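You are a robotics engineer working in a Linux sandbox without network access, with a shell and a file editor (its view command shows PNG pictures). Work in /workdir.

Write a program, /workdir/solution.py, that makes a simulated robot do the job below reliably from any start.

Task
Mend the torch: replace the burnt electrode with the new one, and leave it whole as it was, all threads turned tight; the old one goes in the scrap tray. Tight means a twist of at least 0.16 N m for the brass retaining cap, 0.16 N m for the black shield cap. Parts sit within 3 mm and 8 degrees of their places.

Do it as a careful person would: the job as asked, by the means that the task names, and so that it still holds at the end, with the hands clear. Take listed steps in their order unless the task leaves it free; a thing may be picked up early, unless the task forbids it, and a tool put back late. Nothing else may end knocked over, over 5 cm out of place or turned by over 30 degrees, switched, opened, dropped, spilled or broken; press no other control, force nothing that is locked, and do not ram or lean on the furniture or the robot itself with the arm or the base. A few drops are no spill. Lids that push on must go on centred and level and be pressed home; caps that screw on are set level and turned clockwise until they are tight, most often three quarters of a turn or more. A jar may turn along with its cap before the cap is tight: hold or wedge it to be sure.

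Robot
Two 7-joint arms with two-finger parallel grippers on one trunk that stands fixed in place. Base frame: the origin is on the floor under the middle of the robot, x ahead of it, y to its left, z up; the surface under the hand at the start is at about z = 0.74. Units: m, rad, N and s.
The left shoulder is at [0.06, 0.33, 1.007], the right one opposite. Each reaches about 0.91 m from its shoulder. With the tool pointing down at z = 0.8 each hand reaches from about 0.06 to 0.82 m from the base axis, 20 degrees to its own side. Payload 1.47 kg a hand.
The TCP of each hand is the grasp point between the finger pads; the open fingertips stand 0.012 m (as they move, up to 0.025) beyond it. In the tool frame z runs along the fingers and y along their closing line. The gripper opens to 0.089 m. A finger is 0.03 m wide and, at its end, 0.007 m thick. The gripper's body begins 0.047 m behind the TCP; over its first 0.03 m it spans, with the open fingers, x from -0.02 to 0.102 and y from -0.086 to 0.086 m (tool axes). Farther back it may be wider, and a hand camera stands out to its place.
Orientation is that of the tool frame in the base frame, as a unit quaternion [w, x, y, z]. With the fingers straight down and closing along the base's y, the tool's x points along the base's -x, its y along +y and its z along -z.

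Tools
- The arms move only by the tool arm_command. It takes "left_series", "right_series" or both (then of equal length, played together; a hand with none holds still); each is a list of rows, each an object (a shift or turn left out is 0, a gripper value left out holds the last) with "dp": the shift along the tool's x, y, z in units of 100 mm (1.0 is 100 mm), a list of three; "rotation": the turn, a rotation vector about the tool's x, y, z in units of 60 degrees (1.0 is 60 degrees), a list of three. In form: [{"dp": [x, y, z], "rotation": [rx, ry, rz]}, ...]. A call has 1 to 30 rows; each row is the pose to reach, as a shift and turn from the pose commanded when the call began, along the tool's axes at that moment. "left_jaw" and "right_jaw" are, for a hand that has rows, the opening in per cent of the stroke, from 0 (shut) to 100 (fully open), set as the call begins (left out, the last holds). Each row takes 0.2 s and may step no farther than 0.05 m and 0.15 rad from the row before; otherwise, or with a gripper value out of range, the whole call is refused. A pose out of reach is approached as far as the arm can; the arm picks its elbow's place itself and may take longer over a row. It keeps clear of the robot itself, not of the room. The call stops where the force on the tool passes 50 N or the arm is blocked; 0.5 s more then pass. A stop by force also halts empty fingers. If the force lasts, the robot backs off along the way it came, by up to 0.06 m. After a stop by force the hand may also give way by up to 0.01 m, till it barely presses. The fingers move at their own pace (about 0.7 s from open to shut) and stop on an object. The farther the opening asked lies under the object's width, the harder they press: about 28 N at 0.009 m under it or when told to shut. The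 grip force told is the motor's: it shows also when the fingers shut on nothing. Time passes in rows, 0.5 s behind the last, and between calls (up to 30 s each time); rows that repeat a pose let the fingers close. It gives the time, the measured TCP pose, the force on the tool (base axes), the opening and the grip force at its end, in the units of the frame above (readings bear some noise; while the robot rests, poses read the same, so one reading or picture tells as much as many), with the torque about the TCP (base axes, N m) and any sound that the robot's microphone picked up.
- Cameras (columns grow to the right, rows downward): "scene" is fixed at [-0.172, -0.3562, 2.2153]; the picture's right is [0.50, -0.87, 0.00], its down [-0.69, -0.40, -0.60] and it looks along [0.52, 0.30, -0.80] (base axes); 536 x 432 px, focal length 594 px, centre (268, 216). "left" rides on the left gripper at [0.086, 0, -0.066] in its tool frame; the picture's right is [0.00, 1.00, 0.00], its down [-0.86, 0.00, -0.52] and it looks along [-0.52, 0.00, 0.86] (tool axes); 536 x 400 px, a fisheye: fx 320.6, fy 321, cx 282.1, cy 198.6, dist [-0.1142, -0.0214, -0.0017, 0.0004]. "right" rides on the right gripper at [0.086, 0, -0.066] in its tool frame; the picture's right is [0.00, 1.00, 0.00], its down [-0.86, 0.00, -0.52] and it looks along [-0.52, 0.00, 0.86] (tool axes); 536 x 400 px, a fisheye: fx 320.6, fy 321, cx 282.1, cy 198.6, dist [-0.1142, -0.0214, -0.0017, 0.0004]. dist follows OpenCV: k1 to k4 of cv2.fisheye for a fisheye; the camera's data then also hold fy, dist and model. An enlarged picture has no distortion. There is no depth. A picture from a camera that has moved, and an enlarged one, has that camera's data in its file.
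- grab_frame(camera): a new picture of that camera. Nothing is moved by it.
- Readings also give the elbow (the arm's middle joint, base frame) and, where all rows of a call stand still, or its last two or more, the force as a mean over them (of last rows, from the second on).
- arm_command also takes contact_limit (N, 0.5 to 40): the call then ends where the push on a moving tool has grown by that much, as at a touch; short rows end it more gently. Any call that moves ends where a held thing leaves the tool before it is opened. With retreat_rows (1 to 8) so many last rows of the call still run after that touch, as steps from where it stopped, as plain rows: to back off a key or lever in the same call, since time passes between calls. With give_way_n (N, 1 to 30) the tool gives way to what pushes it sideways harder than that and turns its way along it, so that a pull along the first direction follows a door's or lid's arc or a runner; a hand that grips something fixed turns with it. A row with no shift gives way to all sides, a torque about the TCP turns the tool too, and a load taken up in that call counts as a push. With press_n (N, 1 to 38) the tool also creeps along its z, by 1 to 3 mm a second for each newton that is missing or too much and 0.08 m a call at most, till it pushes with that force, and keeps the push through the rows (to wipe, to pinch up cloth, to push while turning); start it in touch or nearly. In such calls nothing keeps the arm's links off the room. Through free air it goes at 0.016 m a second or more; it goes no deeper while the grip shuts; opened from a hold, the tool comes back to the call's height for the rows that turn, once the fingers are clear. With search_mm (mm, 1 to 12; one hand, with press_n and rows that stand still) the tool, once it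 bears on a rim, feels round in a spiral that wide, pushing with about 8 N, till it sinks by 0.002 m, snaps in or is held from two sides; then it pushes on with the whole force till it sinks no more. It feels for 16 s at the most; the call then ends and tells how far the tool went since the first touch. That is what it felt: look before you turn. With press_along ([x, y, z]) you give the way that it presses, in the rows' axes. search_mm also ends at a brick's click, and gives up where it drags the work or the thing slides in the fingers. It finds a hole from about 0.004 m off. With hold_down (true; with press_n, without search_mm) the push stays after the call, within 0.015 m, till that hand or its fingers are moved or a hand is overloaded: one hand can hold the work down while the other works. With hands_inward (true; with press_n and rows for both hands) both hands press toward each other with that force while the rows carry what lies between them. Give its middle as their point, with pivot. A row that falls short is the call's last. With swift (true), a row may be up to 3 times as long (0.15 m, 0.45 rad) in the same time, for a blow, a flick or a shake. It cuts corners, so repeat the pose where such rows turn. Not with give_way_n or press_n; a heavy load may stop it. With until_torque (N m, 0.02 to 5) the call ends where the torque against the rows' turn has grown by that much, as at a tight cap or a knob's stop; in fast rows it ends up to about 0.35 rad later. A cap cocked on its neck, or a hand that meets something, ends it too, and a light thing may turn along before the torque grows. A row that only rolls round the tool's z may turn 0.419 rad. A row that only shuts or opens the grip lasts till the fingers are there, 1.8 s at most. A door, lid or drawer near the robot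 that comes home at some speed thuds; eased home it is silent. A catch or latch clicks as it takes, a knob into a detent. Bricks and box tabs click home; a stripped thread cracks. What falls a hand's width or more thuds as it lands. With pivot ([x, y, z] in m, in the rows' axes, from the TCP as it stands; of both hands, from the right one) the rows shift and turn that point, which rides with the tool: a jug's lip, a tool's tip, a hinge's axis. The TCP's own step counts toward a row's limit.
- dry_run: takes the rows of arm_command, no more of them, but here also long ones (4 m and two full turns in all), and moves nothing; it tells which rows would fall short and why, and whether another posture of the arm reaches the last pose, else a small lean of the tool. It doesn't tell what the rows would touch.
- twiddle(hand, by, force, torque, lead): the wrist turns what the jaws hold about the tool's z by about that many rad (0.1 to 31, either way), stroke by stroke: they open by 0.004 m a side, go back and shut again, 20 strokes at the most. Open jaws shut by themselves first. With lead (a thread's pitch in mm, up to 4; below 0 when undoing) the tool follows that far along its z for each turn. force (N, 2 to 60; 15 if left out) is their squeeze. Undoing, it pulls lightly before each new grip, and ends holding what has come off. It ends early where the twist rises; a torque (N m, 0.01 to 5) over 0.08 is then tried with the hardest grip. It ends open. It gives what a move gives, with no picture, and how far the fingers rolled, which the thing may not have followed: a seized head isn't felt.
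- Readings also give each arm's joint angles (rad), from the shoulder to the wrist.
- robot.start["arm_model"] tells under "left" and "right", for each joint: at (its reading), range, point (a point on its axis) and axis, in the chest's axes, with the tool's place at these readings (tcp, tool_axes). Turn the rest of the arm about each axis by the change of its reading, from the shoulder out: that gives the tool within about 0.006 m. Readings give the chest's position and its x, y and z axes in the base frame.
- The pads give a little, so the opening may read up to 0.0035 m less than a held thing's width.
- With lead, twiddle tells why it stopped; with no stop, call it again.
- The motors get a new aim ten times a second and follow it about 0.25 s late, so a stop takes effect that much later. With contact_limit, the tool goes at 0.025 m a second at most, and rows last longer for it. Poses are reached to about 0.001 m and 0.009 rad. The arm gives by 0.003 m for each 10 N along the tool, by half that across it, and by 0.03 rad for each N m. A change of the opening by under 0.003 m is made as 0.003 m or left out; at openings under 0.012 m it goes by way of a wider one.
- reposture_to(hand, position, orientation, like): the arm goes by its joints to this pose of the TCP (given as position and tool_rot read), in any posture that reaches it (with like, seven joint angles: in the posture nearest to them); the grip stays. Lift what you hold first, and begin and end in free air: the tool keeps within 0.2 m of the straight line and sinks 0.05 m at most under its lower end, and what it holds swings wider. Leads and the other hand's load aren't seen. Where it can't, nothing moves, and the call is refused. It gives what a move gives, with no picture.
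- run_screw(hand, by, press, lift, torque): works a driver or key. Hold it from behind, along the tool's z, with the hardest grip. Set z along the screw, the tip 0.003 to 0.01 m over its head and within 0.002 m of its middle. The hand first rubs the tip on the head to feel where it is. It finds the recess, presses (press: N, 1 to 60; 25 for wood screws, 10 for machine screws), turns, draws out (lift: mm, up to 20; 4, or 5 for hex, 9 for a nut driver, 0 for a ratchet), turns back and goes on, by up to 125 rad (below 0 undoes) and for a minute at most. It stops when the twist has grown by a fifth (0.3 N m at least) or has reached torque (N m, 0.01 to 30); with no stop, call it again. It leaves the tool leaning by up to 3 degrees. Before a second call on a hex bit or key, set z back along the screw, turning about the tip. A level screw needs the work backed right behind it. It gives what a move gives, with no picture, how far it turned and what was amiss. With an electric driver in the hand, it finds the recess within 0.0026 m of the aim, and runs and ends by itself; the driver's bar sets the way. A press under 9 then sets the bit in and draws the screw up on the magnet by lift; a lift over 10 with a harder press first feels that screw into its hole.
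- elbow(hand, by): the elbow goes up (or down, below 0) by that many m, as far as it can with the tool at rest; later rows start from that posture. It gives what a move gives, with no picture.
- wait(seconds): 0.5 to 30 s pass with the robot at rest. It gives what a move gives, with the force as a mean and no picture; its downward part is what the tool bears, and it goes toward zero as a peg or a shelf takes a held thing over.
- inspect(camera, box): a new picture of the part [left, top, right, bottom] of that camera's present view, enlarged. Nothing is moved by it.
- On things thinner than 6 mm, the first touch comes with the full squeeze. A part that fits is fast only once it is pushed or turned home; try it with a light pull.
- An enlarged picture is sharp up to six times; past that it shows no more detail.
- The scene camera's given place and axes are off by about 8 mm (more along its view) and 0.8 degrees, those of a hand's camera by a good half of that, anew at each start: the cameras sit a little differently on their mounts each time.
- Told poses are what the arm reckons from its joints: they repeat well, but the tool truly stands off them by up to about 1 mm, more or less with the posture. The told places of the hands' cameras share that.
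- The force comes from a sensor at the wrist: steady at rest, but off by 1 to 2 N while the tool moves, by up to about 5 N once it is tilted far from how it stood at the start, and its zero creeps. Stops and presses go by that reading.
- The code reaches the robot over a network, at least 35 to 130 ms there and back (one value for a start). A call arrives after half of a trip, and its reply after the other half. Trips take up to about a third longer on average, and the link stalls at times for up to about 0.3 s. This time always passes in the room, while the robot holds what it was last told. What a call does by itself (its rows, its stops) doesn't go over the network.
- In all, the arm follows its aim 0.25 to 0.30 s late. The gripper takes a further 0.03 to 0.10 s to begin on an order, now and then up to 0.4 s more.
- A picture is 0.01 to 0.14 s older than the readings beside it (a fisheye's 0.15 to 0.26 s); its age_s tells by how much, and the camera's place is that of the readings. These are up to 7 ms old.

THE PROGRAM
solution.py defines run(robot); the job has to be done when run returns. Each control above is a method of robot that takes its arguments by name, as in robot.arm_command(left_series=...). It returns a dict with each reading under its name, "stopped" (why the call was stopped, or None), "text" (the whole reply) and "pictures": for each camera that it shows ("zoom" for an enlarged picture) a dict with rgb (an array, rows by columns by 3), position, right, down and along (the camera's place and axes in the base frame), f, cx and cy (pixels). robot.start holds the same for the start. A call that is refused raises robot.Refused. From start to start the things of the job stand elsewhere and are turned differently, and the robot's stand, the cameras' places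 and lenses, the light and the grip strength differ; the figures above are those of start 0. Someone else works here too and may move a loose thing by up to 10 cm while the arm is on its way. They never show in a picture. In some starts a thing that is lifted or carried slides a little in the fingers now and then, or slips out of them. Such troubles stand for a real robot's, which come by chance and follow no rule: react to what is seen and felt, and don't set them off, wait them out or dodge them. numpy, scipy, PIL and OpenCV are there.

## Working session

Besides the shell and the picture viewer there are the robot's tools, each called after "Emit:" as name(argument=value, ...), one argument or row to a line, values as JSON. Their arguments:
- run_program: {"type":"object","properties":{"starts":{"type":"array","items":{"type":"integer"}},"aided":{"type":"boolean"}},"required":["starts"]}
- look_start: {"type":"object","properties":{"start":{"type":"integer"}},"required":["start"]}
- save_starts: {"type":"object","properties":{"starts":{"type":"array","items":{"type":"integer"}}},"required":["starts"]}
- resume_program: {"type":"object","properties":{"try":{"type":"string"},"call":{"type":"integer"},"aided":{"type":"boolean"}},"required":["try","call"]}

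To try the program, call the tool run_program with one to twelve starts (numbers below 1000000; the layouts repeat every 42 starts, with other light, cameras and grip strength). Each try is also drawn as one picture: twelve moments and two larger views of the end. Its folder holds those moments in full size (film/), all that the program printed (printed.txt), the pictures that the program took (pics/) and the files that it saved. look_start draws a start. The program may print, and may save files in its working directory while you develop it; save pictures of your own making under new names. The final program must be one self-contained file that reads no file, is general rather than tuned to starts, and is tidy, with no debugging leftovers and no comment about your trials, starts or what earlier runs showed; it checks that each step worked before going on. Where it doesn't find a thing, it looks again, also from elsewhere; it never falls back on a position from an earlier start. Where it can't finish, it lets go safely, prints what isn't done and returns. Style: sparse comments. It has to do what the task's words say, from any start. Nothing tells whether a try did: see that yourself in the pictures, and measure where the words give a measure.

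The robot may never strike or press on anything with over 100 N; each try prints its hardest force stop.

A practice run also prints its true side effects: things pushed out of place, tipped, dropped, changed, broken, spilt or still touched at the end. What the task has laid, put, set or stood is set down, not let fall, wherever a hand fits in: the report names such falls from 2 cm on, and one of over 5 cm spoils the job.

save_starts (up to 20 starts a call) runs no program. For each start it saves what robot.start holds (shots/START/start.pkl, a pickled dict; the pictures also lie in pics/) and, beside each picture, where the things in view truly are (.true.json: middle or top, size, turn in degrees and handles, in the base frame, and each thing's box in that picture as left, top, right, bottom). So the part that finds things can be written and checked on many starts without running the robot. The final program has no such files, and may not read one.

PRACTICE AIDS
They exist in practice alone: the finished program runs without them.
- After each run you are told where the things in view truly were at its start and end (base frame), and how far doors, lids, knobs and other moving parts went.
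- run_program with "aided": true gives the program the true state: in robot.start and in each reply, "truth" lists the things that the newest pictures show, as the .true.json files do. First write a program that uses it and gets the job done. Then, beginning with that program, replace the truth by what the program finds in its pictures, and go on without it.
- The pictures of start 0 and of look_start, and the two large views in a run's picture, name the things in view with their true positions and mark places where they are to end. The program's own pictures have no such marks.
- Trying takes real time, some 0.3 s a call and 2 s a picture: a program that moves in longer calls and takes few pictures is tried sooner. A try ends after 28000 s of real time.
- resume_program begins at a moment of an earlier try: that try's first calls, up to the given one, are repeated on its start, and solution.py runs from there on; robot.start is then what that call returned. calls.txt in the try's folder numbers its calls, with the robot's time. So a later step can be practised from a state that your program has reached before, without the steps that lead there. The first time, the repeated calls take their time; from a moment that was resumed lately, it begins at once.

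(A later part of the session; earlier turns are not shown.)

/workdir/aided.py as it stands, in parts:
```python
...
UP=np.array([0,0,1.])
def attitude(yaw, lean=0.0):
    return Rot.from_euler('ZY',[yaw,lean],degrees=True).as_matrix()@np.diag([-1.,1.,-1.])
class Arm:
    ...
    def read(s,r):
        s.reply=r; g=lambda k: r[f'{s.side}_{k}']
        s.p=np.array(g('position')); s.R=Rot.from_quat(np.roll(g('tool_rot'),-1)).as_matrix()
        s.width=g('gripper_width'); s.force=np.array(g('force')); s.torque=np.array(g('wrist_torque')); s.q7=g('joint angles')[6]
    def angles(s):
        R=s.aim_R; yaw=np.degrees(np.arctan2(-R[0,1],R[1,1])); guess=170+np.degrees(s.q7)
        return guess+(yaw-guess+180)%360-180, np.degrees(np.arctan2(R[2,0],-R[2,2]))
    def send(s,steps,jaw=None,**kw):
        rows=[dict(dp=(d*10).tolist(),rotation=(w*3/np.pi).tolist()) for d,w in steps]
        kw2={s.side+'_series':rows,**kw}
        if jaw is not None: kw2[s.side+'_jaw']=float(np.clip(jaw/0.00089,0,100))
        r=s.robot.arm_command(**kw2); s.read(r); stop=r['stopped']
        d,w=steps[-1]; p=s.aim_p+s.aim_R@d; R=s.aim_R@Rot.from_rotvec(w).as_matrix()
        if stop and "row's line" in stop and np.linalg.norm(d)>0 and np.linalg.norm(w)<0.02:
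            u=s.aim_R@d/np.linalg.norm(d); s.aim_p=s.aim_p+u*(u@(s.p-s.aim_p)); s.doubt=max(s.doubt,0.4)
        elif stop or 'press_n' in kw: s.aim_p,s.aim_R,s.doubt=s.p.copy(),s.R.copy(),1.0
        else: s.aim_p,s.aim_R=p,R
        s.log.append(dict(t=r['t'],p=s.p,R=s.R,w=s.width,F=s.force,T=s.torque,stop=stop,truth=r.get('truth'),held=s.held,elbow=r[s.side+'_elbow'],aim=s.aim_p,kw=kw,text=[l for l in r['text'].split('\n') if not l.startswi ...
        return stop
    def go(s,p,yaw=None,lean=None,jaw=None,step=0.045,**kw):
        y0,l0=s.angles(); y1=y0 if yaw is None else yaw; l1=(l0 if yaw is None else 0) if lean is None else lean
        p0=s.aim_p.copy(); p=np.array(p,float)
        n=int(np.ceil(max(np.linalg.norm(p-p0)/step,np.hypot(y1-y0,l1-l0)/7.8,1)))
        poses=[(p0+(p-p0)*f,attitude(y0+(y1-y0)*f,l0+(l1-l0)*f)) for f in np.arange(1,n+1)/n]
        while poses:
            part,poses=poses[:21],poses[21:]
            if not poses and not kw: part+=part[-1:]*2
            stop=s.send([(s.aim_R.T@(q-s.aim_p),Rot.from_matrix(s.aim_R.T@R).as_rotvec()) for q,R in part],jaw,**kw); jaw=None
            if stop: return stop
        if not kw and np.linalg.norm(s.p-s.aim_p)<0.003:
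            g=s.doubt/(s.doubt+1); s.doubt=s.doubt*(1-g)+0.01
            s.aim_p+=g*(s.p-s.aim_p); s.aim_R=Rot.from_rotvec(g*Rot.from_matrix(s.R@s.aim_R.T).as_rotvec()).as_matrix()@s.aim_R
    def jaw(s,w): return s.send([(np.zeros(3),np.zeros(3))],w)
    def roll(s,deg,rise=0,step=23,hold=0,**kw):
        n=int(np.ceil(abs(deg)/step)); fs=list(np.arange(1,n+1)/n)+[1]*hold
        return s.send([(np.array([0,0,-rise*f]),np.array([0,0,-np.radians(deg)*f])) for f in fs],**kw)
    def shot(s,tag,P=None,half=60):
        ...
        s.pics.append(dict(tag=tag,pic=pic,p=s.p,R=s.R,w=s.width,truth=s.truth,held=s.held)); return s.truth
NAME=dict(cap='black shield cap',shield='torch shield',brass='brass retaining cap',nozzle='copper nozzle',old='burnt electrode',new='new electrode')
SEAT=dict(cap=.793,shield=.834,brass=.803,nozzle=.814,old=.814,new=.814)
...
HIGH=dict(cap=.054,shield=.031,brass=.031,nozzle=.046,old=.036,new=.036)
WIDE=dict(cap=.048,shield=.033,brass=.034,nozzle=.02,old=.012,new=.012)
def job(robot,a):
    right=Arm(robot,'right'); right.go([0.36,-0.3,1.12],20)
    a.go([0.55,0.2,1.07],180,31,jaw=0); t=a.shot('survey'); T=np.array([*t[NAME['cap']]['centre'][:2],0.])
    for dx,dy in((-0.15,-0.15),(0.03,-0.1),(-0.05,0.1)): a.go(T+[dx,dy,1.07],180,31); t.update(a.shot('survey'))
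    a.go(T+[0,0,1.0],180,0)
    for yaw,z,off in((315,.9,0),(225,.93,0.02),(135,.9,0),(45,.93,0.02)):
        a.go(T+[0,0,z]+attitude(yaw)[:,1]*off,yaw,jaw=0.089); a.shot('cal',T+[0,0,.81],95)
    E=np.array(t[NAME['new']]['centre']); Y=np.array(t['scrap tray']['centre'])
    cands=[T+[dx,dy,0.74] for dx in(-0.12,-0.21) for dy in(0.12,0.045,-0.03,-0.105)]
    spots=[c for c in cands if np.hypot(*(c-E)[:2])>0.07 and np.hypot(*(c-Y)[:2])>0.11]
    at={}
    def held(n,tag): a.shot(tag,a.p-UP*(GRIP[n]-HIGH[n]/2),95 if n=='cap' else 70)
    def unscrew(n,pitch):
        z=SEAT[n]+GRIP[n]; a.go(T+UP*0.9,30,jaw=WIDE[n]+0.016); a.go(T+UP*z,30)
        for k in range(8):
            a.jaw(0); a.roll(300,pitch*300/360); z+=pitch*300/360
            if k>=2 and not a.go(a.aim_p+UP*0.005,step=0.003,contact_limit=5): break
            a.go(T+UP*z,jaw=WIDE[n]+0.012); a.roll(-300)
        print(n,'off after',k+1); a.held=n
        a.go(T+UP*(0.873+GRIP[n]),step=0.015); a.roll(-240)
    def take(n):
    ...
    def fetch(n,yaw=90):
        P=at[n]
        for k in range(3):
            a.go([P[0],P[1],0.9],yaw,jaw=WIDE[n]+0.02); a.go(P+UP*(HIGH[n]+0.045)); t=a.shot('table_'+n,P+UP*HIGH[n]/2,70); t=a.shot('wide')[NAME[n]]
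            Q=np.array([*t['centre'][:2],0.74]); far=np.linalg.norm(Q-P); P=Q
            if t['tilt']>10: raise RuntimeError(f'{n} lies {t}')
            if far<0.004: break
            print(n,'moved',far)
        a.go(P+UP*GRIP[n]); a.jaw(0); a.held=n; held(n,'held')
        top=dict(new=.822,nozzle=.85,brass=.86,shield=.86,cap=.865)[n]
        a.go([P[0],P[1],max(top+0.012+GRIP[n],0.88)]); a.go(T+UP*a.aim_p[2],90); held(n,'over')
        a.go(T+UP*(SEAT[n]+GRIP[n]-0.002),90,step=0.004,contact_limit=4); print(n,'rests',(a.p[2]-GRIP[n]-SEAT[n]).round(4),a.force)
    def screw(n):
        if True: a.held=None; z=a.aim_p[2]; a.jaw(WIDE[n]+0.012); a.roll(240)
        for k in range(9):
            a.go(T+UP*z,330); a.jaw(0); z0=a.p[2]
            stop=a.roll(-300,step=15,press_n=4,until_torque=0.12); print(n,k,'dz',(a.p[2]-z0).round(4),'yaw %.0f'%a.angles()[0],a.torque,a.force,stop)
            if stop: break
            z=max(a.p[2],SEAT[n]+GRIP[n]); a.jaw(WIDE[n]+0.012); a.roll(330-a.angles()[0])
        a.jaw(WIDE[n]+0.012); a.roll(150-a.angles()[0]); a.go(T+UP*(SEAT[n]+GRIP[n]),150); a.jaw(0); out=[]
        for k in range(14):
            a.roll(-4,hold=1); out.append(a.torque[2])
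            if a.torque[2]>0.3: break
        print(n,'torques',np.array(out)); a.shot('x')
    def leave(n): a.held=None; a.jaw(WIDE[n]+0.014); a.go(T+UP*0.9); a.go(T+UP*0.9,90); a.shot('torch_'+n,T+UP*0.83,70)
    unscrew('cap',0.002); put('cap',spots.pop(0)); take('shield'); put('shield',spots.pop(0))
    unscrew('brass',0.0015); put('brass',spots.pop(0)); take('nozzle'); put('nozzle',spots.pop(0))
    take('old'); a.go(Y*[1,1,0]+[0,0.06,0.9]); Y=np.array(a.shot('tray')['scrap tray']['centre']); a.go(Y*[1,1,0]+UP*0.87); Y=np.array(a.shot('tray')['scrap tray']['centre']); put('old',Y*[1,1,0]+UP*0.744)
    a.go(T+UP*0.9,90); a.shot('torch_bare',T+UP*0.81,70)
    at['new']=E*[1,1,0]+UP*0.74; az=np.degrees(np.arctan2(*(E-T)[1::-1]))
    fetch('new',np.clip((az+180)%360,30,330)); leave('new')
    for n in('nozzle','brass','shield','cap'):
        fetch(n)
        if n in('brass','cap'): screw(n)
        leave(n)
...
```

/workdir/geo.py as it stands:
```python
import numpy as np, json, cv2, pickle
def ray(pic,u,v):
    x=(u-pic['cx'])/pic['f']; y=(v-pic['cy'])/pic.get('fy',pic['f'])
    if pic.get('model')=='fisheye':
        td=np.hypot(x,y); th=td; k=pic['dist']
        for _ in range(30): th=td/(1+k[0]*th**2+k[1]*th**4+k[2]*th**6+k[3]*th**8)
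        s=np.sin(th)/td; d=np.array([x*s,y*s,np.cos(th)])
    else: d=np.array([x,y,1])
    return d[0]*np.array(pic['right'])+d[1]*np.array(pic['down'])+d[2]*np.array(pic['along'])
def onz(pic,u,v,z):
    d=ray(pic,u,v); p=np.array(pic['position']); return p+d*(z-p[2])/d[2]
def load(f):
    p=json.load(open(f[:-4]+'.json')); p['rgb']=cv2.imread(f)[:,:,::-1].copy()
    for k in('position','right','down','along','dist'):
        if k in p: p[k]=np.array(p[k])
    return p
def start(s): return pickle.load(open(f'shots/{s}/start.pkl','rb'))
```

```bash
cd /workdir; python3 - <<'E'
s=open('aided.py').read()
open('armlib.py','w').write(s[:s.index("NAME=dict")])
E
cat armlib.py - > solution.py <<'E'
def run(robot):
    a=Arm(robot,'left')
    def show(tag=''):
        r=a.reply; print(tag,a.p.round(2),'y%.0f'%a.angles()[0],'el',np.array(r['left_elbow']).round(3),np.array(r['left_joint angles']).round(2),r['stopped'] or '')
    right=Arm(robot,'right'); right.go([0.36,-0.3,1.12],20)
    show('start')
    a.go([0.55,0.2,0.92],90); show()
    for k in range(2):
        a.roll(240); show('fast'); a.roll(-240); show('fast')
    a.roll(240,step=8); show('slow'); a.roll(-240,step=8); show('slow')
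    for k in range(4): a.go(a.aim_p+[-0.03,0.02,0]); show('in')
    for k in range(3): a.go(a.aim_p+[0,0,-0.04]); show('dn')
    a.go(a.aim_p+[0,0,0.12]); show('up')
    a.go([0.55,0.2,0.92],90); show()
    a.go([0.43,0.28,0.92],90); show('in long')
    a.go([0.55,0.2,0.92],90); show()
    r=robot.elbow(hand='left',by=-0.03); a.read(r); show('elbow down'); 
    a.go([0.43,0.28,0.92],90); show('in long')
    a.go([0.55,0.2,0.92],90); show()
    a.go([0.55,0.2,1.07],180,31); show()
    a.go([0.45,0.01,1.07],180,31); show()
    a.go([0.63,0.06,1.07],180,31); show()
    a.go([0.55,0.26,1.07],180,31); show()
    a.go([0.6,0.16,1.0],180,0); show()
    for k in range(3): a.go([0.6,0.16,1.0],180,0); show('still')
E
```

```text
(no output)
```

Emit:
run_program(
  starts=[28],
)

```text
start 28: the program ran to its end; ended at 72 s after 31 calls; force stops 0; side effects: none; picture: runs/018_start28/film.png
truly, at the start (base frame, m): new electrode middle [0.713, 0.165, 0.758], turned -48.0 degrees; torch shield middle [0.7, 0.26, 0.85], turned -90.0 degrees; black shield cap middle [0.7, 0.26, 0.82], turned -90.0 degrees; plasma scrap top [0.666, 0.093, 0.744], turned -90.0 degrees
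truly, at the end (base frame, m): new electrode middle [0.713, 0.165, 0.758], turned -48.0 degrees; torch shield middle [0.7, 0.26, 0.85], turned -90.0 degrees; black shield cap middle [0.7, 0.26, 0.82], turned -90.0 degrees; plasma scrap top [0.666, 0.093, 0.744], turned -90.0 degrees; scrap tray middle [0.666, 0.093, 0.752], turned -90.0 degrees; drive roll middle [0.66, 0.012, 0.747], turned -90.0 degrees; drive roll middle [0.74, 0.012, 0.747], turned -90.0 degrees; blue wire guide middle [0.655, -0.074, 0.755], turned -90.0 degrees; white wire guide middle [0.715, -0.07, 0.755], turned -90.0 degrees; black roll knob middle [0.835, 0.01, 0.749], turned -90.0 degrees; brass wire guide middle [0.775, -0.073, 0.755], turned -90.0 degrees; black roll knob middle [0.835, -0.06, 0.749], turned -90.0 degrees; leaflet middle [0.948, 0.324, 0.873], turned -96.0 degrees
286] [-0.16  0.18  0.44  1.97 -0.09  1.    2.95] 
fast [0.55 0.2  0.92] y90 el [0.174 0.361 1.28 ] [-0.64  0.28  0.97  1.97 -0.28  1.02 -1.12] 
slow [0.55 0.2  0.92] y330 el [0.163 0.325 1.286] [-0.18  0.18  0.46  1.98 -0.1   1.    2.95] 
slow [0.55 0.2  0.92] y90 el [0.174 0.358 1.281] [-0.62  0.27  0.95  1.97 -0.26  1.02 -1.12] 
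in [0.52 0.22 0.92] y90 el [0.134 0.338 1.295] [-0.73  0.11  0.99  2.11 -0.11  0.97 -1.25] 
in [0.49 0.24 0.92] y90 el [0.095 0.303 1.301] [-0.78 -0.08  0.97  2.23  0.08  0.95 -1.43] 
in [0.46 0.26 0.92] y90 el [0.059 0.274 1.299] [-0.74 -0.25  0.88  2.35  0.23  0.96 -1.58] 
in [0.43 0.28 0.92] y90 el [0.026 0.25  1.292] [-0.72 -0.39  0.81  2.45  0.34  1.   -1.71] 
dn [0.43 0.28 0.88] y90 el [0.047 0.264 1.297] [-0.74 -0.3   0.86  2.51  0.3   0.85 -1.67] 
dn [0.43 0.28 0.84] y90 el [0.075 0.287 1.301] [-0.78 -0.18  0.92  2.56  0.22  0.7  -1.6 ] 
dn [0.43 0.28 0.8 ] y90 el [0.113 0.324 1.3  ] [-0.83  0.    0.96  2.59 -0.01  0.55 -1.43] 
up [0.43 0.28 0.92] y90 el [0.027 0.246 1.291] [-0.75 -0.4   0.84  2.44  0.35  1.   -1.72] 
 [0.55 0.2  0.92] y90 el [0.178 0.369 1.278] [-0.69  0.31  1.03  1.96 -0.31  1.04 -1.09] 
in long [0.43 0.28 0.92] y90 el [0.028 0.235 1.287] [-0.82 -0.43  0.9   2.44  0.39  1.02 -1.75] 
 [0.55 0.2  0.92] y90 el [0.182 0.379 1.274] [-0.75  0.35  1.11  1.96 -0.36  1.05 -1.05] 
elbow down [0.55 0.2  0.92] y90 el [0.206 0.436 1.244] [-0.92  0.6   1.38  1.93 -0.64  1.17 -0.86] 
in long [0.45 0.26 0.92] y89 el [0.101 0.491 1.254] [-1.62  0.64  1.94  2.35 -0.67  1.14 -0.88] stopped in row 5 (left hand): the arm was blocked (forearm on something outside); the commanded pose is now the measured one
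 [0.55 0.2  0.92] y90 el [0.203 0.429 1.249] [-0.9   0.56  1.34  1.93 -0.6   1.15 -0.89] 
 [0.55 0.2  1.07] y180 el [0.066 0.407 1.294] [-1.98  0.36  2.38  2.18 -0.63  0.8   0.73] 
 [0.45 0.01 1.07] y180 el [0.081 0.353 1.303] [-1.77  0.22  2.64  2.09 -0.63  0.96  1.16] 
 [0.63 0.06 1.07] y180 el [0.134 0.247 1.283] [-1.98 -0.23  2.41  1.72 -0.12  0.77  0.55] 
 [0.55 0.26 1.07] y180 el [0.045 0.427 1.288] [-2.11  0.44  2.38  2.24 -0.62  0.77  0.6 ] 
 [0.6  0.16 1.  ] y180 el [0.18  0.216 1.255] [-2.13 -0.46  2.22  1.52  0.38  1.34  0.06] 
still [0.6  0.16 1.  ] y180 el [0.18  0.216 1.255] [-2.13 -0.46  2.22  1.52  0.38  1.34  0.06] 
still [0.6  0.16 1.  ] y180 el [0.18  0.216 1.255] [-2.13 -0.46  2.22  1.52  0.38  1.34  0.06] 
still [0.6  0.16 1.  ] y180 el [0.18  0.216 1.255] [-2.13 -0.46  2.22  1.52  0.38  1.34  0.06]
```

```bash
cd /workdir; head -16 runs/018_start28/printed.txt
```

```text
start [0.45 0.46 1.14] y360 el [0.086 0.268 1.297] [-1.35 -0.31  0.84  1.75  0.23  1.6   2.61] 
 [0.55 0.2  0.92] y90 el [0.174 0.361 1.28 ] [-0.64  0.28  0.96  1.97 -0.27  1.02 -1.12] 
fast [0.55 0.2  0.92] y330 el [0.163 0.323 1.286] [-0.15  0.18  0.44  1.97 -0.09  1.    2.94] 
fast [0.55 0.2  0.92] y90 el [0.174 0.361 1.28 ] [-0.65  0.28  0.98  1.97 -0.28  1.02 -1.12] 
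fast [0.55 0.2  0.92] y330 el [0.163 0.324 1.286] [-0.16  0.18  0.44  1.97 -0.09  1.    2.95] 
fast [0.55 0.2  0.92] y90 el [0.174 0.361 1.28 ] [-0.64  0.28  0.97  1.97 -0.28  1.02 -1.12] 
slow [0.55 0.2  0.92] y330 el [0.163 0.325 1.286] [-0.18  0.18  0.46  1.98 -0.1   1.    2.95] 
slow [0.55 0.2  0.92] y90 el [0.174 0.358 1.281] [-0.62  0.27  0.95  1.97 -0.26  1.02 -1.12] 
in [0.52 0.22 0.92] y90 el [0.134 0.338 1.295] [-0.73  0.11  0.99  2.11 -0.11  0.97 -1.25] 
in [0.49 0.24 0.92] y90 el [0.095 0.303 1.301] [-0.78 -0.08  0.97  2.23  0.08  0.95 -1.43] 
in [0.46 0.26 0.92] y90 el [0.059 0.274 1.299] [-0.74 -0.25  0.88  2.35  0.23  0.96 -1.58] 
in [0.43 0.28 0.92] y90 el [0.026 0.25  1.292] [-0.72 -0.39  0.81  2.45  0.34  1.   -1.71] 
dn [0.43 0.28 0.88] y90 el [0.047 0.264 1.297] [-0.74 -0.3   0.86  2.51  0.3   0.85 -1.67] 
dn [0.43 0.28 0.84] y90 el [0.075 0.287 1.301] [-0.78 -0.18  0.92  2.56  0.22  0.7  -1.6 ] 
dn [0.43 0.28 0.8 ] y90 el [0.113 0.324 1.3  ] [-0.83  0.    0.96  2.59 -0.01  0.55 -1.43] 
up [0.43 0.28 0.92] y90 el [0.027 0.246 1.291] [-0.75 -0.4   0.84  2.44  0.35  1.   -1.72] 
```

```bash
cd /workdir; cat > kin.py <<'E'
import numpy as np, json
from geo import start
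from scipy.spatial.transform import Rotation as Rot
np.set_printoptions(precision=3, suppress=True, linewidth=200)
def fk(m,q):
    P=np.array(m['point'],float); A=np.array(m['axis'],float); t=np.array(m['tcp']); X=np.array(m['tool_axes'])
    for i in range(7):
        R=Rot.from_rotvec(A[i]/np.linalg.norm(A[i])*(q[i]-m['at'][i])).as_matrix()
        c=P[i].copy(); P[i+1:]=(P[i+1:]-c)@R.T+c; A[i+1:]=A[i+1:]@R.T; t=R@(t-c)+c; X=X@R.T
    return P+[0,0,1.007],A,t+[0,0,1.007],X
def neutral(p,yaw):
    q1=-np.arctan2(p[1]-.33,p[0]-.06); h=np.hypot(p[1]-.33,p[0]-.06)-.076; v=p[2]+.247-1.007; D=np.hypot(h,v)
    a=np.arctan2(h,v)-np.arccos((.2977**2+D*D-.3512**2)/(2*.2977*D)); b=np.arctan2(h-.2977*np.sin(a),v-.2977*np.cos(a))
    q2=a-.1773; q4=b+.2225-q2
    return np.array([q1,q2,0,q4,0,np.pi-q2-q4,np.radians(yaw)+q1-np.pi])
if __name__=='__main__':
  import os
  for s in sorted(map(int,os.listdir('shots'))):
    st=start(s); m=st['arm_model']['left']; q0=np.array(m['at'])
    T=[t for t in json.load(open(f'shots/{s}/pics/000_left.true.json'))['things'] if t['name']=='black shield cap']
    T=T or [t for t in json.load(open(f'shots/{s}/pics/000_scene.true.json'))['things'] if t['name']=='black shield cap']
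    wall=T[0]['centre'][1]+.335
    q1=neutral([.56,.15,1.05],90 if q0[6]<0 else 270); c=[];hy=[];zz=[]
    for f in np.linspace(0,1,21):
        P,A,t,X=fk(m,q0+(q1-q0)*f); c.append(wall-(P[3][1]+0.06+0.06*A[3][1])); hy.append(wall-t[1]); zz.append(t[2])
    print(s,'q1 %.2f q2 %.2f q3 %.2f q5 %.2f q7 %.2f'%tuple(q0[[0,1,2,4,6]]),'elbow clear %.3f min %.3f'%(c[0],min(c)),'tcp %.3f min %.3f z %.3f'%(hy[0],min(hy),min(zz)))
E
python3 kin.py | awk '{print}' | sort -k16,16n | head -46 | cut -c1-120 | awk 'NR<=14 || NR%4==0'
```

```text
18 q1 0.98 q2 -0.74 q3 -0.52 q5 -0.34 q7 -2.62 elbow clear 0.007 min 0.007 tcp 0.294 min 0.294 z 1.050
42 q1 0.42 q2 -0.52 q3 0.03 q5 0.01 q7 -2.69 elbow clear 0.011 min 0.011 tcp 0.307 min 0.307 z 1.050
6 q1 0.44 q2 -0.50 q3 0.02 q5 0.01 q7 -2.68 elbow clear 0.011 min 0.011 tcp 0.310 min 0.310 z 1.050
10 q1 0.42 q2 -0.43 q3 -0.11 q5 -0.05 q7 -2.81 elbow clear 0.012 min 0.012 tcp 0.262 min 0.262 z 1.050
4 q1 0.31 q2 -0.53 q3 -0.08 q5 -0.04 q7 -2.90 elbow clear 0.012 min 0.012 tcp 0.229 min 0.229 z 1.050
85 q1 0.73 q2 -0.55 q3 -0.37 q5 -0.19 q7 -2.73 elbow clear 0.012 min 0.012 tcp 0.280 min 0.280 z 1.050
15 q1 0.40 q2 -0.43 q3 -0.10 q5 -0.04 q7 -2.83 elbow clear 0.014 min 0.014 tcp 0.260 min 0.260 z 1.050
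2 q1 0.34 q2 -0.47 q3 -0.08 q5 -0.04 q7 -2.87 elbow clear 0.014 min 0.014 tcp 0.241 min 0.241 z 1.050
0 q1 0.42 q2 -0.41 q3 -0.10 q5 -0.04 q7 -2.81 elbow clear 0.015 min 0.015 tcp 0.267 min 0.267 z 1.050
16 q1 0.34 q2 -0.46 q3 -0.08 q5 -0.04 q7 -2.87 elbow clear 0.015 min 0.015 tcp 0.244 min 0.244 z 1.050
39 q1 0.35 q2 -0.40 q3 -0.17 q5 -0.07 q7 -2.93 elbow clear 0.015 min 0.015 tcp 0.218 min 0.218 z 1.048
84 q1 0.42 q2 -0.41 q3 -0.10 q5 -0.04 q7 -2.81 elbow clear 0.015 min 0.015 tcp 0.268 min 0.268 z 1.050
7 q1 1.15 q2 -0.70 q3 -0.44 q5 -0.28 q7 -2.39 elbow clear 0.016 min 0.016 tcp 0.373 min 0.373 z 1.050
19 q1 0.34 q2 -0.53 q3 0.07 q5 0.04 q7 -2.73 elbow clear 0.019 min 0.019 tcp 0.301 min 0.301 z 1.050
24 q1 0.64 q2 -0.52 q3 -0.32 q5 -0.16 q7 -2.75 elbow clear 0.025 min 0.025 tcp 0.291 min 0.291 z 1.050
13 q1 -1.76 q2 -1.13 q3 0.80 q5 0.81 q7 2.23 elbow clear 0.332 min 0.051 tcp 0.152 min 0.152 z 1.050
11 q1 -1.88 q2 -1.14 q3 1.00 q5 0.96 q7 2.33 elbow clear 0.323 min 0.053 tcp 0.165 min 0.165 z 1.050
17 q1 -0.97 q2 -0.86 q3 0.62 q5 0.46 q7 2.69 elbow clear 0.235 min 0.055 tcp 0.196 min 0.196 z 1.050
20 q1 -0.91 q2 -0.58 q3 0.70 q5 0.37 q7 2.78 elbow clear 0.173 min 0.056 tcp 0.162 min 0.162 z 1.044
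43 q1 -0.83 q2 -0.54 q3 0.60 q5 0.30 q7 2.82 elbow clear 0.205 min 0.105 tcp 0.206 min 0.206 z 1.050
22 q1 -1.16 q2 -0.31 q3 0.69 q5 0.20 q7 2.64 elbow clear 0.213 min 0.147 tcp 0.134 min 0.134 z 1.050
30 q1 -1.50 q2 -0.43 q3 1.08 q5 0.38 q7 2.63 elbow clear 0.259 min 0.152 tcp 0.188 min 0.188 z 1.050
```

```bash
cd /workdir; python3 - <<'E'
s=open('aided.py').read()
s=s.replace("s.q7=g('joint angles')[6]","s.q=np.array(g('joint angles')); s.q7=s.q[6]")
s=s.replace("        poses=[(p0+(p-p0)*f,attitude(y0+(y1-y0)*f,l0+(l1-l0)*f)) for f in np.arange(1,n+1)/n]",
"""        e=Rot.from_matrix(attitude(y0,l0).T@s.aim_R).as_rotvec(); n=int(np.ceil(max(n,(np.radians(np.hypot(y1-y0,l1-l0))+np.linalg.norm(e))/0.14)))
        poses=[(p0+(p-p0)*f,attitude(y0+(y1-y0)*f,l0+(l1-l0)*f)@Rot.from_rotvec(e*(1-f)).as_matrix()) for f in np.arange(1,n+1)/n]""")
s=s.replace("    def jaw(s,w):","""    def repose(s,p,yaw):
        q1=-np.arctan2(p[1]-.33,p[0]-.06); R=attitude(yaw); q=s.q.copy()
        r=s.robot.reposture_to(hand=s.side,position=list(map(float,p)),orientation=np.roll(Rot.from_matrix(R).as_quat(),1).tolist(),like=[q1,.2,0,1.8,0,1.1,np.radians(yaw)+q1-np.pi])
        s.read(r); s.aim_p,s.aim_R,s.doubt=np.array(p,float),R,0.3; print('repose',q.round(2),s.q.round(2),s.p-p,r['stopped'])
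    def jaw(s,w):""")
s=s.replace("    def go(s,p,yaw=None,lean=None,jaw=None,step=0.045,**kw):\n","""    def go(s,p,yaw=None,lean=None,jaw=None,step=0.045,**kw):
        if s.side=='left' and s.p[2]>0.885 and not kw and s.angles()[0]<140 and abs(s.angles()[1])<3 and abs(s.q[2])>0.4: s.repose(s.aim_p,s.angles()[0])
""")
s=s.replace("        return stop\n    def go","        if stop and 'blocked' in stop: raise RuntimeError(stop)\n        return stop\n    def go")
s=s.replace("elbow=r[s.side+'_elbow']","q=s.q,elbow=r[s.side+'_elbow']")
a=s.index("    right=Arm(robot,'right')"); b=s.index("    for yaw,z,off in")
s=s[:a]+"""    right=Arm(robot,'right'); S=np.array([.06,-.33,0]); az=np.arctan2(*(right.p-S)[1::-1])-0.1; st=[]
    for f in np.arange(1,9)/8:
        Q=Rot.from_rotvec(UP*-az*f).as_matrix(); st.append((right.R.T@(S+Q@(right.p-S)-right.p),right.R.T@UP*-az*f))
    right.send(st)
    a.repose([0.56,0.15,1.05],90 if a.q7<0 else 270); a.jaw(0); t=a.shot('survey'); t.update({x['name']:x for x in robot.start['truth']}); T=np.array([*t[NAME['cap']]['centre'][:2],0.])
    a.repose([0.58,T[1]-0.12,1.02],90); t.update(a.shot('survey'))
    a.go([0.7,T[1]-0.08,1.04],180,20); t.update(a.shot('survey'))
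    a.go([T[0],T[1],1.02],270); t.update(a.shot('survey'))
    E=np.array(t[NAME['new']]['centre']); Y=np.array(t['scrap tray']['centre'])
"""+s[b:].replace("    E=np.array(t[NAME['new']]['centre']); Y=np.array(t['scrap tray']['centre'])\n","")
s=s.replace("a.go(T+UP*0.9,30,jaw=WIDE[n]+0.016); a.go(T+UP*z,30)","a.go(T+UP*0.9,20,jaw=WIDE[n]+0.016); a.go(T+UP*z,20)")
s=s.replace("step=0.015); a.roll(-240)","step=0.015); a.roll(-230)").replace("a.roll(240)","a.roll(230)").replace("T+UP*z,330","T+UP*z,320").replace("330-a.angles","320-a.angles").replace("30,330))","30,310))")
s=s.replace("a.go([P[0],P[1],0.9],yaw,jaw=WIDE[n]+0.02); a.go(P+UP*(HIGH[n]+0.045)); t=a.shot('table_'+n,P+UP*HIGH[n]/2,70); t=a.shot('wide')[NAME[n]]","a.go([P[0],P[1],0.9],yaw,jaw=WIDE[n]+0.02); t=a.shot('wide'); a.go(P+UP*(HIGH[n]+0.045)); t.update(a.shot('table_'+n,P+UP*HIGH[n]/2,70)); t=t[NAME[n]]")
s=s.replace("'yaw %.0f'%a.angles()[0],a.torque,a.force,stop)","'yaw %.0f'%a.angles()[0],a.torque,a.force,(stop or '')[:60])")
open('aided.py','w').write(s); open('solution.py','w').write(s)
E
```

```text
(no output)
```

Emit:
run_program(
  starts=[11,17],
  aided=true,
)

```text
start 11: the program ran to its end; ended at 146 s after 87 calls; force stops 0; side effects: plasma inner is still touched; picture: runs/019_start11/film.png
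truly, at the start (base frame, m): new electrode middle [0.657, 0.143, 0.758], turned 49.0 degrees; torch shield middle [0.55, 0.16, 0.85], turned -90.0 degrees; black shield cap middle [0.55, 0.16, 0.82], turned -90.0 degrees; plasma scrap top [0.457, 0.034, 0.744], turned -107.0 degrees; scrap tray middle [0.457, 0.034, 0.752], turned -107.0 degrees; drive roll middle [0.51, -0.088, 0.747], turned -90.0 degrees; blue wire guide middle [0.505, -0.174, 0.755], turned -90.0 degrees; white wire guide middle [0.565, -0.17, 0.755], turned -90.0 degrees; drive roll middle [0.59, -0.088, 0.747], turned -90.0 degrees; brass wire guide middle [0.625, -0.173, 0.755], turned -90.0 degrees
truly, at the end (base frame, m): new electrode middle [0.657, 0.143, 0.758], turned 49.0 degrees; copper nozzle middle [0.55, 0.16, 0.837], turned -89.0 degrees; torch shield middle [0.43, 0.205, 0.755], turned -90.0 degrees; brass retaining cap middle [0.377, 0.253, 0.882], turned 162.0 degrees; black shield cap middle [0.43, 0.28, 0.767], turned 162.0 degrees; plasma scrap top [0.457, 0.034, 0.744], turned -107.0 degrees; scrap tray middle [0.457, 0.034, 0.752], turned -107.0 degrees; blue wire guide middle [0.505, -0.174, 0.755], turned -90.0 degrees; white wire guide middle [0.565, -0.17, 0.755], turned -90.0 degrees; brass wire guide middle [0.625, -0.173, 0.755], turned -90.0 degrees; drive roll middle [0.51, -0.088, 0.747], turned -90.0 degrees; drive roll middle [0.59, -0.088, 0.747], turned -90.0 degrees; black roll knob middle [0.685, -0.16, 0.749], turned -90.0 degrees; black roll knob middle [0.685, -0.09, 0.749], turned -90.0 degrees
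repose [-1.88 -1.14  1.    1.82  0.96  1.95  2.34] [ 0.39  0.18 -0.05  1.58  0.01  1.38  1.91] [ 0.0004 -0.0002 -0.0006] None
repose [ 0.39  0.18 -0.05  1.58  0.01  1.38  1.91] [ 0.48  0.42  0.04  1.33 -0.02  1.39 -1.06] [ 0.0001 -0.0004 -0.0002] None
cap off after 4
repose [ 0.72  0.24 -0.42  1.94  0.12  0.98 -1.32] [ 0.25  0.22  0.09  1.95 -0.02  0.97 -1.22] [-0.0001  0.0002 -0.0005] None
brass off after 4
FAIL RuntimeError('stopped in row 7 (left hand): the arm was blocked (forearm on something outside); the commanded pose is now the measured one')

start 17: the program ran to its end; ended at 386 s after 261 calls; force stops 0; side effects: none; picture: runs/019_start17/film.png
truly, at the start (base frame, m): new electrode middle [0.697, 0.182, 0.758], turned 82.0 degrees; torch shield middle [0.6, 0.16, 0.85], turned -90.0 degrees; black shield cap middle [0.6, 0.16, 0.82], turned -90.0 degrees; plasma scrap top [0.589, 0.01, 0.744], turned -87.0 degrees; drive roll middle [0.56, -0.088, 0.747], turned -90.0 degrees; blue wire guide middle [0.555, -0.174, 0.755], turned -90.0 degrees; scrap tray middle [0.589, 0.01, 0.752], turned -87.0 degrees; white wire guide middle [0.615, -0.17, 0.755], turned -90.0 degrees; drive roll middle [0.64, -0.088, 0.747], turned -90.0 degrees; brass wire guide middle [0.675, -0.173, 0.755], turned -90.0 degrees
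truly, at the end (base frame, m): copper nozzle middle [0.6, 0.16, 0.837], turned -90.0 degrees; torch shield middle [0.6, 0.16, 0.85], turned -83.0 degrees; black shield cap middle [0.6, 0.16, 0.82], turned 159.0 degrees; burnt electrode middle [0.589, 0.01, 0.762], turned -90.0 degrees; plasma scrap top [0.589, 0.01, 0.744], turned -87.0 degrees; scrap tray middle [0.589, 0.01, 0.752], turned -87.0 degrees; drive roll middle [0.56, -0.088, 0.747], turned -90.0 degrees; drive roll middle [0.64, -0.088, 0.747], turned -90.0 degrees; leaflet middle [0.898, 0.219, 0.873], turned -88.0 degrees; black roll knob middle [0.735, -0.09, 0.749], turned -90.0 degrees; blue wire guide middle [0.555, -0.174, 0.755], turned -90.0 degrees; white wire guide middle [0.615, -0.17, 0.755], turned -90.0 degrees; brass wire guide middle [0.675, -0.173, 0.755], turned -90.0 degrees; black roll knob middle [0.735, -0.16, 0.749], turned -90.0 degrees; pressure arm middle [0.568, -0.582, 0.752], turned -90.0 degrees
repose [-0.96 -0.86  0.62  2.15  0.46  1.73  2.69] [ 0.39  0.18 -0.05  1.58  0.01  1.38  1.91] [ 0.0005 -0.0003  0.0002] None
repose [ 0.39  0.18 -0.05  1.58  0.01  1.38  1.91] [ 0.47  0.42  0.06  1.33 -0.03  1.39 -1.05] [-0.0002  0.0001  0.    ] None
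cap off after 4
brass off after 4
repose [ 0.67  0.41 -0.43  1.73  0.19  1.05 -1.39] [ 0.29  0.38  0.02  1.73 -0.    1.03 -1.27] [ 0.0005 -0.0003 -0.0004] None
new rests -0.0001 [0.4 0.4 0.1]
nozzle rests 0.0003 [ 0.5 -0.3 -0.1]
brass rests 0.0044 [ 0.4 -0.3  0.2]
brass 0 dz -0.0013 yaw 20 [0.06 0.14 0.04] [-2.2  0.9  5.2] 
brass 1 dz -0.0012 yaw 20 [0.08 0.15 0.03] [1.1 0.  3.4] 
brass 2 dz -0.0013 yaw 20 [0.1  0.13 0.03] [0.7 1.2 3.9] 
brass 3 dz -0.0009 yaw 152 [ 0.11  0.07 -0.22] [-1.3  2.4  0.9] stopped in row 13 (left hand): the torque grew by the amount
brass torques [0.28 0.49]
shield rests 0.0006 [ 0.1 -0.3  0. ]
cap rests 0.0048 [ 0.3 -2.7  0. ]
cap 0 dz -0.0013 yaw 20 [0.08 0.09 0.03] [-0.9  0.1  3.4] 
cap 1 dz -0.0012 yaw 20 [-0.03 -0.08  0.03] [-0.2  0.6  3.8] 
cap 2 dz -0.0012 yaw 20 [ 0.   -0.08  0.02] [-0.5  1.3  4.5] 
cap 3 dz -0.0004 yaw 155 [ 0.07  0.04 -0.19] [ 2.4  1.1 -0.4] stopped in row 13 (left hand): the torque grew by the amount
cap torques [0.21 0.27 0.26 0.82]
```

```bash
cd /workdir; ls runs | tail -2
```

```text
019_start11
019_start17
```

```bash
cd /workdir; cat > t1.py <<'E'
import pickle,numpy as np
from kin import *
from scipy.optimize import least_squares
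m=start(11)['arm_model']['left']
D=pickle.load(open('runs/019_start11/data.pkl','rb'))
for l in D['log'][-4:]: print(l['p'],l['q'],l['elbow'],[t for t in l['text'] if 'leant' in t])
for run in('017_start11','017_start17','017_start4','019_start11'):
    D=pickle.load(open(f'runs/{run}/data.pkl','rb')); n=0
    for l in D['log']:
        f=[t for t in l['text'] if 'leant' in t]
        if not(f and l['stop'] and 'blocked' in l['stop']): continue
        E=np.array(l['elbow']); S=np.array([.06,.33,1.007]); P7=l['p']-.247*l['R'][:,2]
        z=l['R'][:,2]; u=P7-E; u-=z*(u@z); u/=np.linalg.norm(u); W=P7-.076*u
        ax=np.cross(E-S,W-E); ax/=np.linalg.norm(ax); f_=(W-E)/np.linalg.norm(W-E); up=np.cross(f_,ax)
        n+=1
        if n%2: print(run,'gap %.3f'%(.495-E[1]),'dir(along,axis,up)',np.array([f_[1],ax[1],up[1]]),f[0][-6:])
E
python3 t1.py
```

```text
[0.55  0.16  0.844] [ 0.939  0.387 -0.648  2.005  0.305  0.845  2.562] [0.174, 0.2281, 1.262] []
[0.55  0.16  0.904] [ 0.97   0.283 -0.688  1.948  0.209  0.983  2.625] [0.156, 0.249, 1.277] []
[0.55  0.16  0.904] [ 0.531  0.227 -0.208  1.953  0.056  0.965 -1.271] [0.1652, 0.281, 1.2811] []
[0.378 0.254 0.898] [ 0.401 -0.401 -0.161  2.639 -0.087  0.904 -1.269] [0.0021, 0.364, 1.297] ['the left forearm leant on something, up to 71 N']
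017_start11 gap 0.119 dir(along,axis,up) [-0.32   0.946  0.049]  127 N
017_start11 gap 0.127 dir(along,axis,up) [-0.395  0.916 -0.069] o 47 N
017_start11 gap 0.117 dir(along,axis,up) [-0.411  0.912  0.008] o 43 N
017_start11 gap 0.117 dir(along,axis,up) [-0.416  0.909 -0.006] o 42 N
017_start11 gap 0.126 dir(along,axis,up) [-0.432  0.901 -0.045] o 88 N
017_start11 gap 0.125 dir(along,axis,up) [-0.419  0.898 -0.134] o 59 N
017_start11 gap 0.123 dir(along,axis,up) [-0.451  0.878 -0.158] o 51 N
017_start11 gap 0.125 dir(along,axis,up) [-0.419  0.905 -0.076] o 36 N
017_start17 gap 0.111 dir(along,axis,up) [-0.543  0.777  0.319] o 56 N
017_start17 gap 0.109 dir(along,axis,up) [-0.564  0.76   0.322] o 49 N
017_start17 gap 0.110 dir(along,axis,up) [-0.52   0.825  0.22 ]  219 N
017_start17 gap 0.115 dir(along,axis,up) [-0.47   0.846  0.251] o 43 N
017_start4 gap 0.110 dir(along,axis,up) [-0.536  0.784  0.313] o 55 N
017_start4 gap 0.103 dir(along,axis,up) [-0.577  0.746  0.334] o 65 N
017_start4 gap 0.108 dir(along,axis,up) [-0.531  0.797  0.288] o 33 N
019_start11 gap 0.131 dir(along,axis,up) [-0.256  0.965 -0.057] o 71 N
```

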